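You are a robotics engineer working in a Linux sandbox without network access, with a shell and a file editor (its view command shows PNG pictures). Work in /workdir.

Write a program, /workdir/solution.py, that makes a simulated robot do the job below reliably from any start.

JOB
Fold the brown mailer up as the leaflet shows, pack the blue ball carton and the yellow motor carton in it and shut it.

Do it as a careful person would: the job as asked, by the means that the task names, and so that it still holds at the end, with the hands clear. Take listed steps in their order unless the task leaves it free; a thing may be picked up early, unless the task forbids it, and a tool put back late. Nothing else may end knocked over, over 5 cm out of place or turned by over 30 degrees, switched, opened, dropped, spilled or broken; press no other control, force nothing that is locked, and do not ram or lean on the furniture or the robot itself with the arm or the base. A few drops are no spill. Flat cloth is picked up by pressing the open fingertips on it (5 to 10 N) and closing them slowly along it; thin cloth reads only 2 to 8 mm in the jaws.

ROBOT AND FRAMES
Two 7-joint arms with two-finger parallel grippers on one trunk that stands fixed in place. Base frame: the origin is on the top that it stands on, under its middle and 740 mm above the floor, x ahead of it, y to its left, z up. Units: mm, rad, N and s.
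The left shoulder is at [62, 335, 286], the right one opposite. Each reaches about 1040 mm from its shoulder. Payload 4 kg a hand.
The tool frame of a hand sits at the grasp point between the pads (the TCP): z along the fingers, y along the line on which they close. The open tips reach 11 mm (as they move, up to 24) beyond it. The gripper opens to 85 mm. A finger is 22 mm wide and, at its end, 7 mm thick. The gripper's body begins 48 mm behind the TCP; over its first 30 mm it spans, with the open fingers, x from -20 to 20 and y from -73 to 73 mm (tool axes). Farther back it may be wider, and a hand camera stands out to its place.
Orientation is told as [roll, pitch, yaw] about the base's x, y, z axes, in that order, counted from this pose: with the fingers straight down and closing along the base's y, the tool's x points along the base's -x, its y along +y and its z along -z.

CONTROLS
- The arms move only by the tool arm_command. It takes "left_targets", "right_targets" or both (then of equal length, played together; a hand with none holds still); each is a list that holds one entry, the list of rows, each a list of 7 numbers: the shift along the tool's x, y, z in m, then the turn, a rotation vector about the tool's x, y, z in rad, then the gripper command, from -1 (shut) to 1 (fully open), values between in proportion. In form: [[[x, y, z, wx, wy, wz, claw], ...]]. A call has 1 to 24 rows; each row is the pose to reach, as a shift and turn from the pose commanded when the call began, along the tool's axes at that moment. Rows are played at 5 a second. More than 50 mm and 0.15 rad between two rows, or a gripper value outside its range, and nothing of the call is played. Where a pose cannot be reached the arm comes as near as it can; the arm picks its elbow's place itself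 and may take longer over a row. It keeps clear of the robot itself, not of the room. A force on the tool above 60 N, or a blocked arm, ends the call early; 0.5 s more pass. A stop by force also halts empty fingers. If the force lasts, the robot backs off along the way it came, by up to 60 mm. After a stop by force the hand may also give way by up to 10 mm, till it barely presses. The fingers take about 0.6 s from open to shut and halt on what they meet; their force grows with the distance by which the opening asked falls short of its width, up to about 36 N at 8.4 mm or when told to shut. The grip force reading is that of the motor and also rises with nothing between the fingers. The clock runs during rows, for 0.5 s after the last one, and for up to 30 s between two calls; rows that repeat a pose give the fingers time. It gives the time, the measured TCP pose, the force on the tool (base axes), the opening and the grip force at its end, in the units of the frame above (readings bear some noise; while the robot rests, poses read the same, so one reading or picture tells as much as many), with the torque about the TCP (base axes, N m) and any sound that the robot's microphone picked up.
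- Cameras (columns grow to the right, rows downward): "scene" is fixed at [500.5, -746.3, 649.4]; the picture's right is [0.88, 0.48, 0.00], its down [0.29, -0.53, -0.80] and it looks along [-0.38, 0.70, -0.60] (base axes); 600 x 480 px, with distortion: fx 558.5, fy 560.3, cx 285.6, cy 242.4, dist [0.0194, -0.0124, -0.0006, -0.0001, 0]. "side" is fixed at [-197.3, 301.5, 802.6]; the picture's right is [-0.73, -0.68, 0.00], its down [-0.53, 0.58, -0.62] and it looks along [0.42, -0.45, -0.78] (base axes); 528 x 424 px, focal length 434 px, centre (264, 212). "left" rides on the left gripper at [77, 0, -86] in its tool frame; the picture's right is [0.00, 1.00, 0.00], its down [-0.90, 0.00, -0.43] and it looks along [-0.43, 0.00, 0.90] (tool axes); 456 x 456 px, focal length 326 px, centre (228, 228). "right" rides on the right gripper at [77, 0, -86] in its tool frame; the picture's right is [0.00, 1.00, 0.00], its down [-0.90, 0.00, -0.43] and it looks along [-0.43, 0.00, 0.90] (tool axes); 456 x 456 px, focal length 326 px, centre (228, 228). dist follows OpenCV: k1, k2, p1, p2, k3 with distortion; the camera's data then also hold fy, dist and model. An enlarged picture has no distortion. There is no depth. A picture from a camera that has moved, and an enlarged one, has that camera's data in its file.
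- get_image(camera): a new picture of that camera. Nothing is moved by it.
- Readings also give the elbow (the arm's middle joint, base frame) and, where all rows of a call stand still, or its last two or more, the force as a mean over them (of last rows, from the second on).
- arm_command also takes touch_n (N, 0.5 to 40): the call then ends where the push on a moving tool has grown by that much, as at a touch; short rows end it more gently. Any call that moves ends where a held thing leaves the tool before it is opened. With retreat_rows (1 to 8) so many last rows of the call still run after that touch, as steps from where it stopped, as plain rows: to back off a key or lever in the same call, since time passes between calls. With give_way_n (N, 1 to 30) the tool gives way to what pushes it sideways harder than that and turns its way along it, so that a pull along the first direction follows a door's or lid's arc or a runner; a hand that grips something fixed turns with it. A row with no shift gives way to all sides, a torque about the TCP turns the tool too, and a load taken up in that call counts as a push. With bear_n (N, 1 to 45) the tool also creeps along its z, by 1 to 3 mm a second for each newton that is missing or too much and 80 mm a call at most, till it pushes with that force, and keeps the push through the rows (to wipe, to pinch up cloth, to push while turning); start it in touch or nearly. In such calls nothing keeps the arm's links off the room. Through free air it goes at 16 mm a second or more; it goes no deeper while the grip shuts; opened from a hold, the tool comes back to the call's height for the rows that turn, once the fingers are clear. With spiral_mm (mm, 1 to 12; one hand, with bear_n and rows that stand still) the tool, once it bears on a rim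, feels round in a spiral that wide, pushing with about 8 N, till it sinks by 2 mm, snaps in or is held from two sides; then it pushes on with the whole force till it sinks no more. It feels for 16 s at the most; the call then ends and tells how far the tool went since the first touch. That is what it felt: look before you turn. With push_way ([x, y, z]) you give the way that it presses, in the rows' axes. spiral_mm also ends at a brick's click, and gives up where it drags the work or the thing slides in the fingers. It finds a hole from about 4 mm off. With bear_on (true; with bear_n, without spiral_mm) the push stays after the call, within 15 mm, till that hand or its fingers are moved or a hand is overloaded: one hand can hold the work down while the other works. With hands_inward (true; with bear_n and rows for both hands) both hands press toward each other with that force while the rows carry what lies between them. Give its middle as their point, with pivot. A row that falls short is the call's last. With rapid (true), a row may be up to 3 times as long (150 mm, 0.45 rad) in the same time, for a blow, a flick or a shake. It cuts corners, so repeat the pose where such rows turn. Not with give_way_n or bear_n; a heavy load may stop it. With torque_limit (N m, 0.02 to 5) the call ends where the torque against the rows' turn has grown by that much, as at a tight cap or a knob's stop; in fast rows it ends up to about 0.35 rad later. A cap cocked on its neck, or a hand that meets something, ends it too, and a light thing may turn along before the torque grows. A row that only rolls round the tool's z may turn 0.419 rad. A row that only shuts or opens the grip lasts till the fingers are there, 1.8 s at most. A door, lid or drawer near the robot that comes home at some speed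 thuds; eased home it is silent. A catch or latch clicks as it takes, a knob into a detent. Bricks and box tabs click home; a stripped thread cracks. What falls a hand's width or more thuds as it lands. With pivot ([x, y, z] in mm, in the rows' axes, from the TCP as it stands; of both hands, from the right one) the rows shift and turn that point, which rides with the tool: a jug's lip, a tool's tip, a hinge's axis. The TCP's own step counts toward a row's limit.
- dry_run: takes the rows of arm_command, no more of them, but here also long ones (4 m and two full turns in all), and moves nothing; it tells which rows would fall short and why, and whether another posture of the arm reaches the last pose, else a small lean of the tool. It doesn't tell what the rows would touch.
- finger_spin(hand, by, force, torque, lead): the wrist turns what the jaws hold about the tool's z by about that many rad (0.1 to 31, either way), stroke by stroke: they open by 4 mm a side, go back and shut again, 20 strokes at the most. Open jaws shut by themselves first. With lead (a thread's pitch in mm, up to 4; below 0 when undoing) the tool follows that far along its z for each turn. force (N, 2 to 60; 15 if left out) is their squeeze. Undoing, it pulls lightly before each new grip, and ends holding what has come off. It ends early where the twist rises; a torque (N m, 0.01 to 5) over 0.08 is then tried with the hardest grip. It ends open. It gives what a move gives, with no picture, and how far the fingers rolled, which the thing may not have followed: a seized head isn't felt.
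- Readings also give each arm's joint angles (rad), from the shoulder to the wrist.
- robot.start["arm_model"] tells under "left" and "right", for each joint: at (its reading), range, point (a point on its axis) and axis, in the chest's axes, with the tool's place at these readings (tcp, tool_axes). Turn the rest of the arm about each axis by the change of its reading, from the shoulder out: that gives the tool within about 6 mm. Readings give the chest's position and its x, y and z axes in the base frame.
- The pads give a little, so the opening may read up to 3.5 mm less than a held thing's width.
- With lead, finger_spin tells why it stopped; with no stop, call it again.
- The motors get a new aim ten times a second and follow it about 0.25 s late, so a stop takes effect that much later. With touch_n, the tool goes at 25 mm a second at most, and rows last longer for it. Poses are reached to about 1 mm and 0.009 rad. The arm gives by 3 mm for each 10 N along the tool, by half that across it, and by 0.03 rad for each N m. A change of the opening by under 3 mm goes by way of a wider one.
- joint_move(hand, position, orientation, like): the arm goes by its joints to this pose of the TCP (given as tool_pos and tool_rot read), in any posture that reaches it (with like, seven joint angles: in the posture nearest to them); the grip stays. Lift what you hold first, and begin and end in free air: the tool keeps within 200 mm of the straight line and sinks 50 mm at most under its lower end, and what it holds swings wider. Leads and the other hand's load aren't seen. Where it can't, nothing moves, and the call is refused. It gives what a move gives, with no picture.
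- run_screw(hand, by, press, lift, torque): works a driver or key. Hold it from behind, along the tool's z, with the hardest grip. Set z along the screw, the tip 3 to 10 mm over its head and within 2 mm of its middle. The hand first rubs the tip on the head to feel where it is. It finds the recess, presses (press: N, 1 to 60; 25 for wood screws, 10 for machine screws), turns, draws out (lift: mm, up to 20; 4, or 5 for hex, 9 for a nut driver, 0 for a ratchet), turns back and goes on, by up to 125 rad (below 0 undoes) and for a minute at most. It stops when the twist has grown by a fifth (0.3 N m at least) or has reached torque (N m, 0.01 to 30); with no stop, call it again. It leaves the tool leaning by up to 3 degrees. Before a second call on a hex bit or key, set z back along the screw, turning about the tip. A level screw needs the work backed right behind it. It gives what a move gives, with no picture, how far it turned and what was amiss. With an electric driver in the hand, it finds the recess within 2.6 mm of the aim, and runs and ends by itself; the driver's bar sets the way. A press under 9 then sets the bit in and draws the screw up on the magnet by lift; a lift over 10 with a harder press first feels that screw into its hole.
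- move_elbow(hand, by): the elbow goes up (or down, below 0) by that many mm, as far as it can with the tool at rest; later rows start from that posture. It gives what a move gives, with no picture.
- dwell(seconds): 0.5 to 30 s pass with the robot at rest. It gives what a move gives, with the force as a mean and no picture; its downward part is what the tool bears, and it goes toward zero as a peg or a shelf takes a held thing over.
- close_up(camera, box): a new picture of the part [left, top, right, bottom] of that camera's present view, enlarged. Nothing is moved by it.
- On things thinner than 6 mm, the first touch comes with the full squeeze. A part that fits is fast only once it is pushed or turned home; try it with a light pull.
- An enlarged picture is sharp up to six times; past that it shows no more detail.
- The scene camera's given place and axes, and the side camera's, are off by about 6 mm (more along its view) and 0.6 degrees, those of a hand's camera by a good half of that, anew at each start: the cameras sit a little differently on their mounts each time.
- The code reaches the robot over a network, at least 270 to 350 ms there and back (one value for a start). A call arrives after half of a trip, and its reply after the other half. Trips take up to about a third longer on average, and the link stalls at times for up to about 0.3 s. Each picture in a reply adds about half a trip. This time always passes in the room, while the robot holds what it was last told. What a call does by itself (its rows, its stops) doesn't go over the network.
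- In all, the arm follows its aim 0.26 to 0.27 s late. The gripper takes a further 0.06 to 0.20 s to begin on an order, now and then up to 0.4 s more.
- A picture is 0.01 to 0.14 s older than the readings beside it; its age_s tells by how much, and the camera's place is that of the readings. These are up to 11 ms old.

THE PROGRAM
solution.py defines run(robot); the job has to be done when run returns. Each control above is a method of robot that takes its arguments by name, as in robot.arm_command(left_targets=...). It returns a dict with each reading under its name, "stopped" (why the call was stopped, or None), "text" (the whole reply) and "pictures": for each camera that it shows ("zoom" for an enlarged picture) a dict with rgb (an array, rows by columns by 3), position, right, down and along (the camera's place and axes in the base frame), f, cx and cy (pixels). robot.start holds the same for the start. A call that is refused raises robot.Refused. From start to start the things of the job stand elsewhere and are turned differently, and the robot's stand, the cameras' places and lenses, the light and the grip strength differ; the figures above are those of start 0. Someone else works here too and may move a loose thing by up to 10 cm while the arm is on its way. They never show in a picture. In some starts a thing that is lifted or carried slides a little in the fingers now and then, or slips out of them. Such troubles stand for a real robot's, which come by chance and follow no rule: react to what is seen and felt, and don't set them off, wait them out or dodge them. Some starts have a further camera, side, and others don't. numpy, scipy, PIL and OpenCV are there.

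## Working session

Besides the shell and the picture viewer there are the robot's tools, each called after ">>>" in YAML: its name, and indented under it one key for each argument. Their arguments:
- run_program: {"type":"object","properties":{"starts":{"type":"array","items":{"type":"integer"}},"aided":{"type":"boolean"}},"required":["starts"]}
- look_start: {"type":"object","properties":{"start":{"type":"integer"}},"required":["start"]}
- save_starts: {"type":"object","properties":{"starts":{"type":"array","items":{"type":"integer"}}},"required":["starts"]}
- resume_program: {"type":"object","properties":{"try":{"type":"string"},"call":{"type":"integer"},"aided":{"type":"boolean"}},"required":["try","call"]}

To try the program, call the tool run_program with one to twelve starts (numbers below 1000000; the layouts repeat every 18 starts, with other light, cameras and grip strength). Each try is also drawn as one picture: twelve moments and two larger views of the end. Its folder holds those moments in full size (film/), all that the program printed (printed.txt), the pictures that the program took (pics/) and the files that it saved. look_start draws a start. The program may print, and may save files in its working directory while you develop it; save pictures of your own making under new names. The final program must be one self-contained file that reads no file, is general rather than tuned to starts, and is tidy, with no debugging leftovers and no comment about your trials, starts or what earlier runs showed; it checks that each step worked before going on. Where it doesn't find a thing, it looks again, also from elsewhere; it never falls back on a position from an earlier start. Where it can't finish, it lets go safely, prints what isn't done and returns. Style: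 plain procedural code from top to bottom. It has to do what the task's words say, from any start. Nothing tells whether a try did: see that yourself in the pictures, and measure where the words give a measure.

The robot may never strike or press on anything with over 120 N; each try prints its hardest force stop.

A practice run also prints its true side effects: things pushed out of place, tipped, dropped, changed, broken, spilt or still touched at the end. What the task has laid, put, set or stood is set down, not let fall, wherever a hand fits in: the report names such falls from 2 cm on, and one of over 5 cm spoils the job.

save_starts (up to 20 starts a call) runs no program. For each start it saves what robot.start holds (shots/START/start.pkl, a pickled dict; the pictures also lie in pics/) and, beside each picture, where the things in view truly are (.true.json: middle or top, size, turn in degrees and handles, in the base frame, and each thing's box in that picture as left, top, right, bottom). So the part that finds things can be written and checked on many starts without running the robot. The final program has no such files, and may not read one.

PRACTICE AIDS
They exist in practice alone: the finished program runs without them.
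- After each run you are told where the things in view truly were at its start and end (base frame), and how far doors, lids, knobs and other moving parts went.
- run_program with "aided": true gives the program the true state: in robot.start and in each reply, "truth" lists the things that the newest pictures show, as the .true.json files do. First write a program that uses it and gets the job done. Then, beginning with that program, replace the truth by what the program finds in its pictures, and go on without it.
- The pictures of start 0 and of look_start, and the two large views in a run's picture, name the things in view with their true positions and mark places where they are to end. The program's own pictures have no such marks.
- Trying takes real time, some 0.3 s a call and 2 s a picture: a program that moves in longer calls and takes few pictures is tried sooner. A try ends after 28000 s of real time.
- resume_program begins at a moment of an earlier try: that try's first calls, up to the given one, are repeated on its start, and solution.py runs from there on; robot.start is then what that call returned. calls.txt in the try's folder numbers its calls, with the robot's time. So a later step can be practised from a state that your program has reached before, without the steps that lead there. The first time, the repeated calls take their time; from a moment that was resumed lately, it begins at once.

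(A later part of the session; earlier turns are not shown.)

View /tmp/sheetA.png

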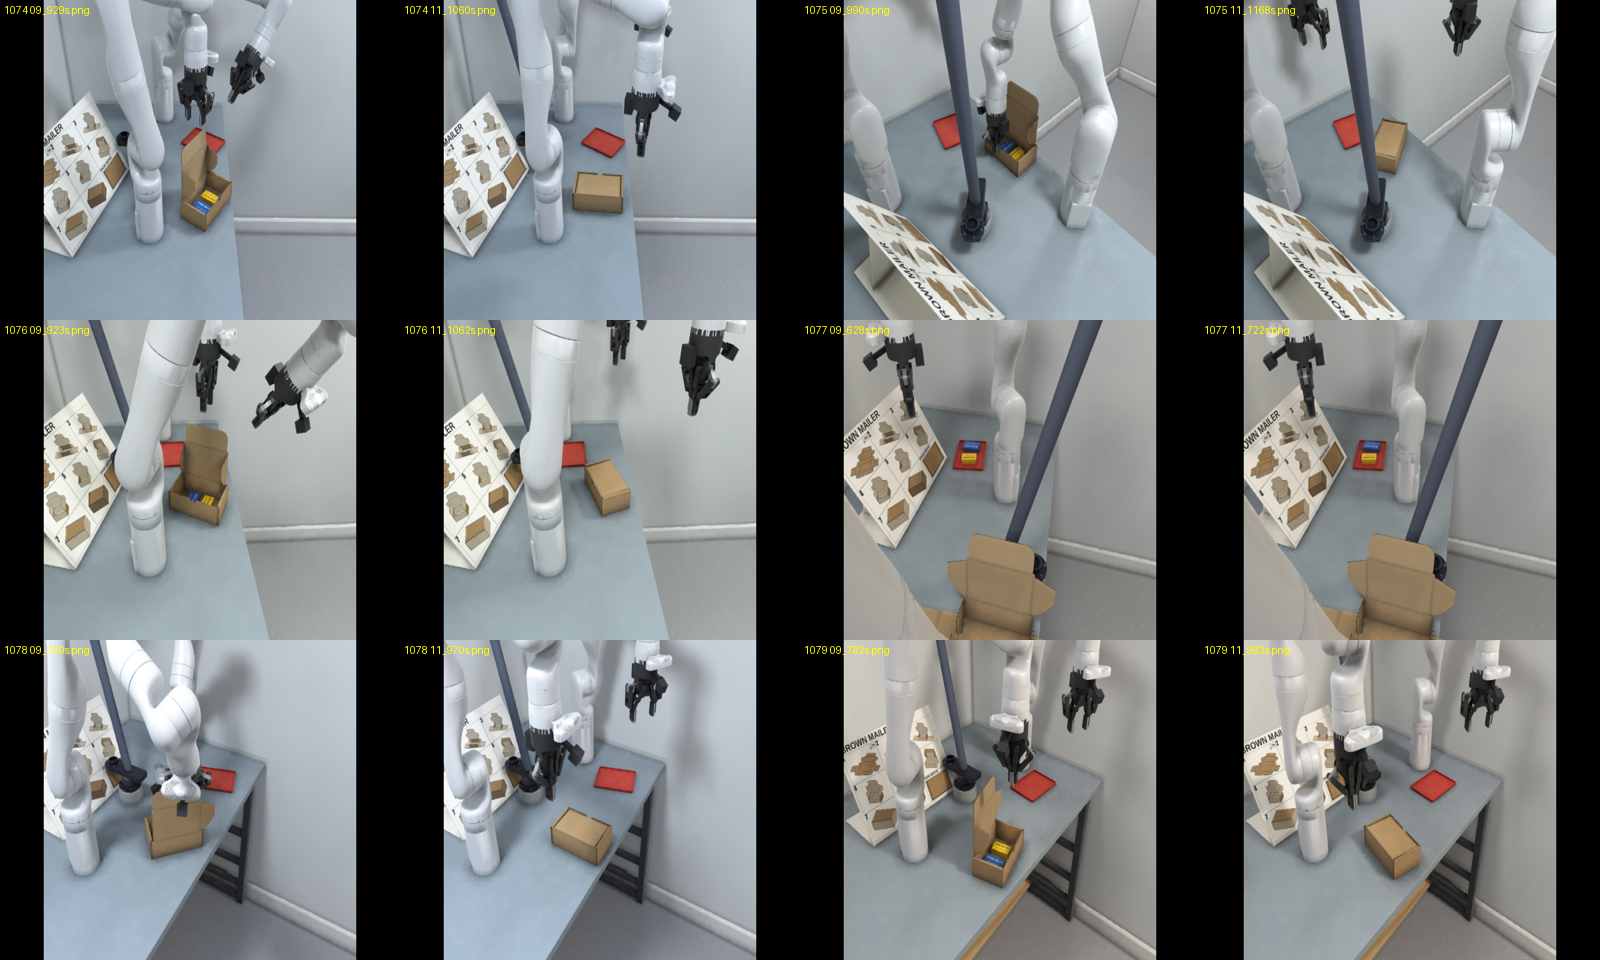

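View /tmp/sheetB.png

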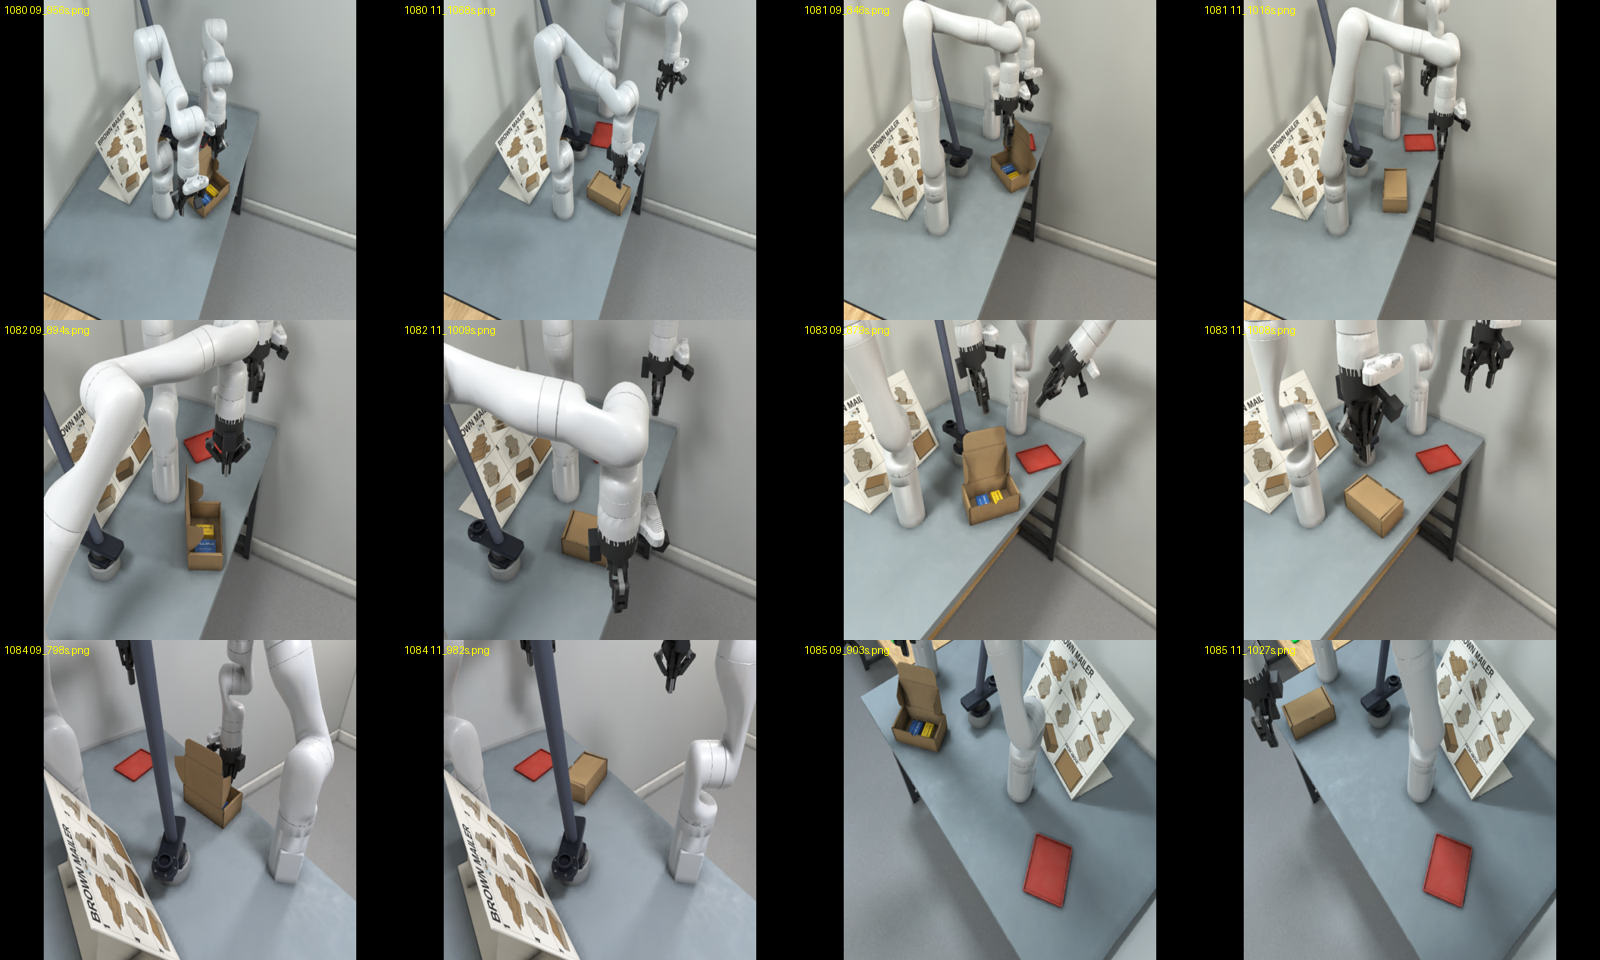

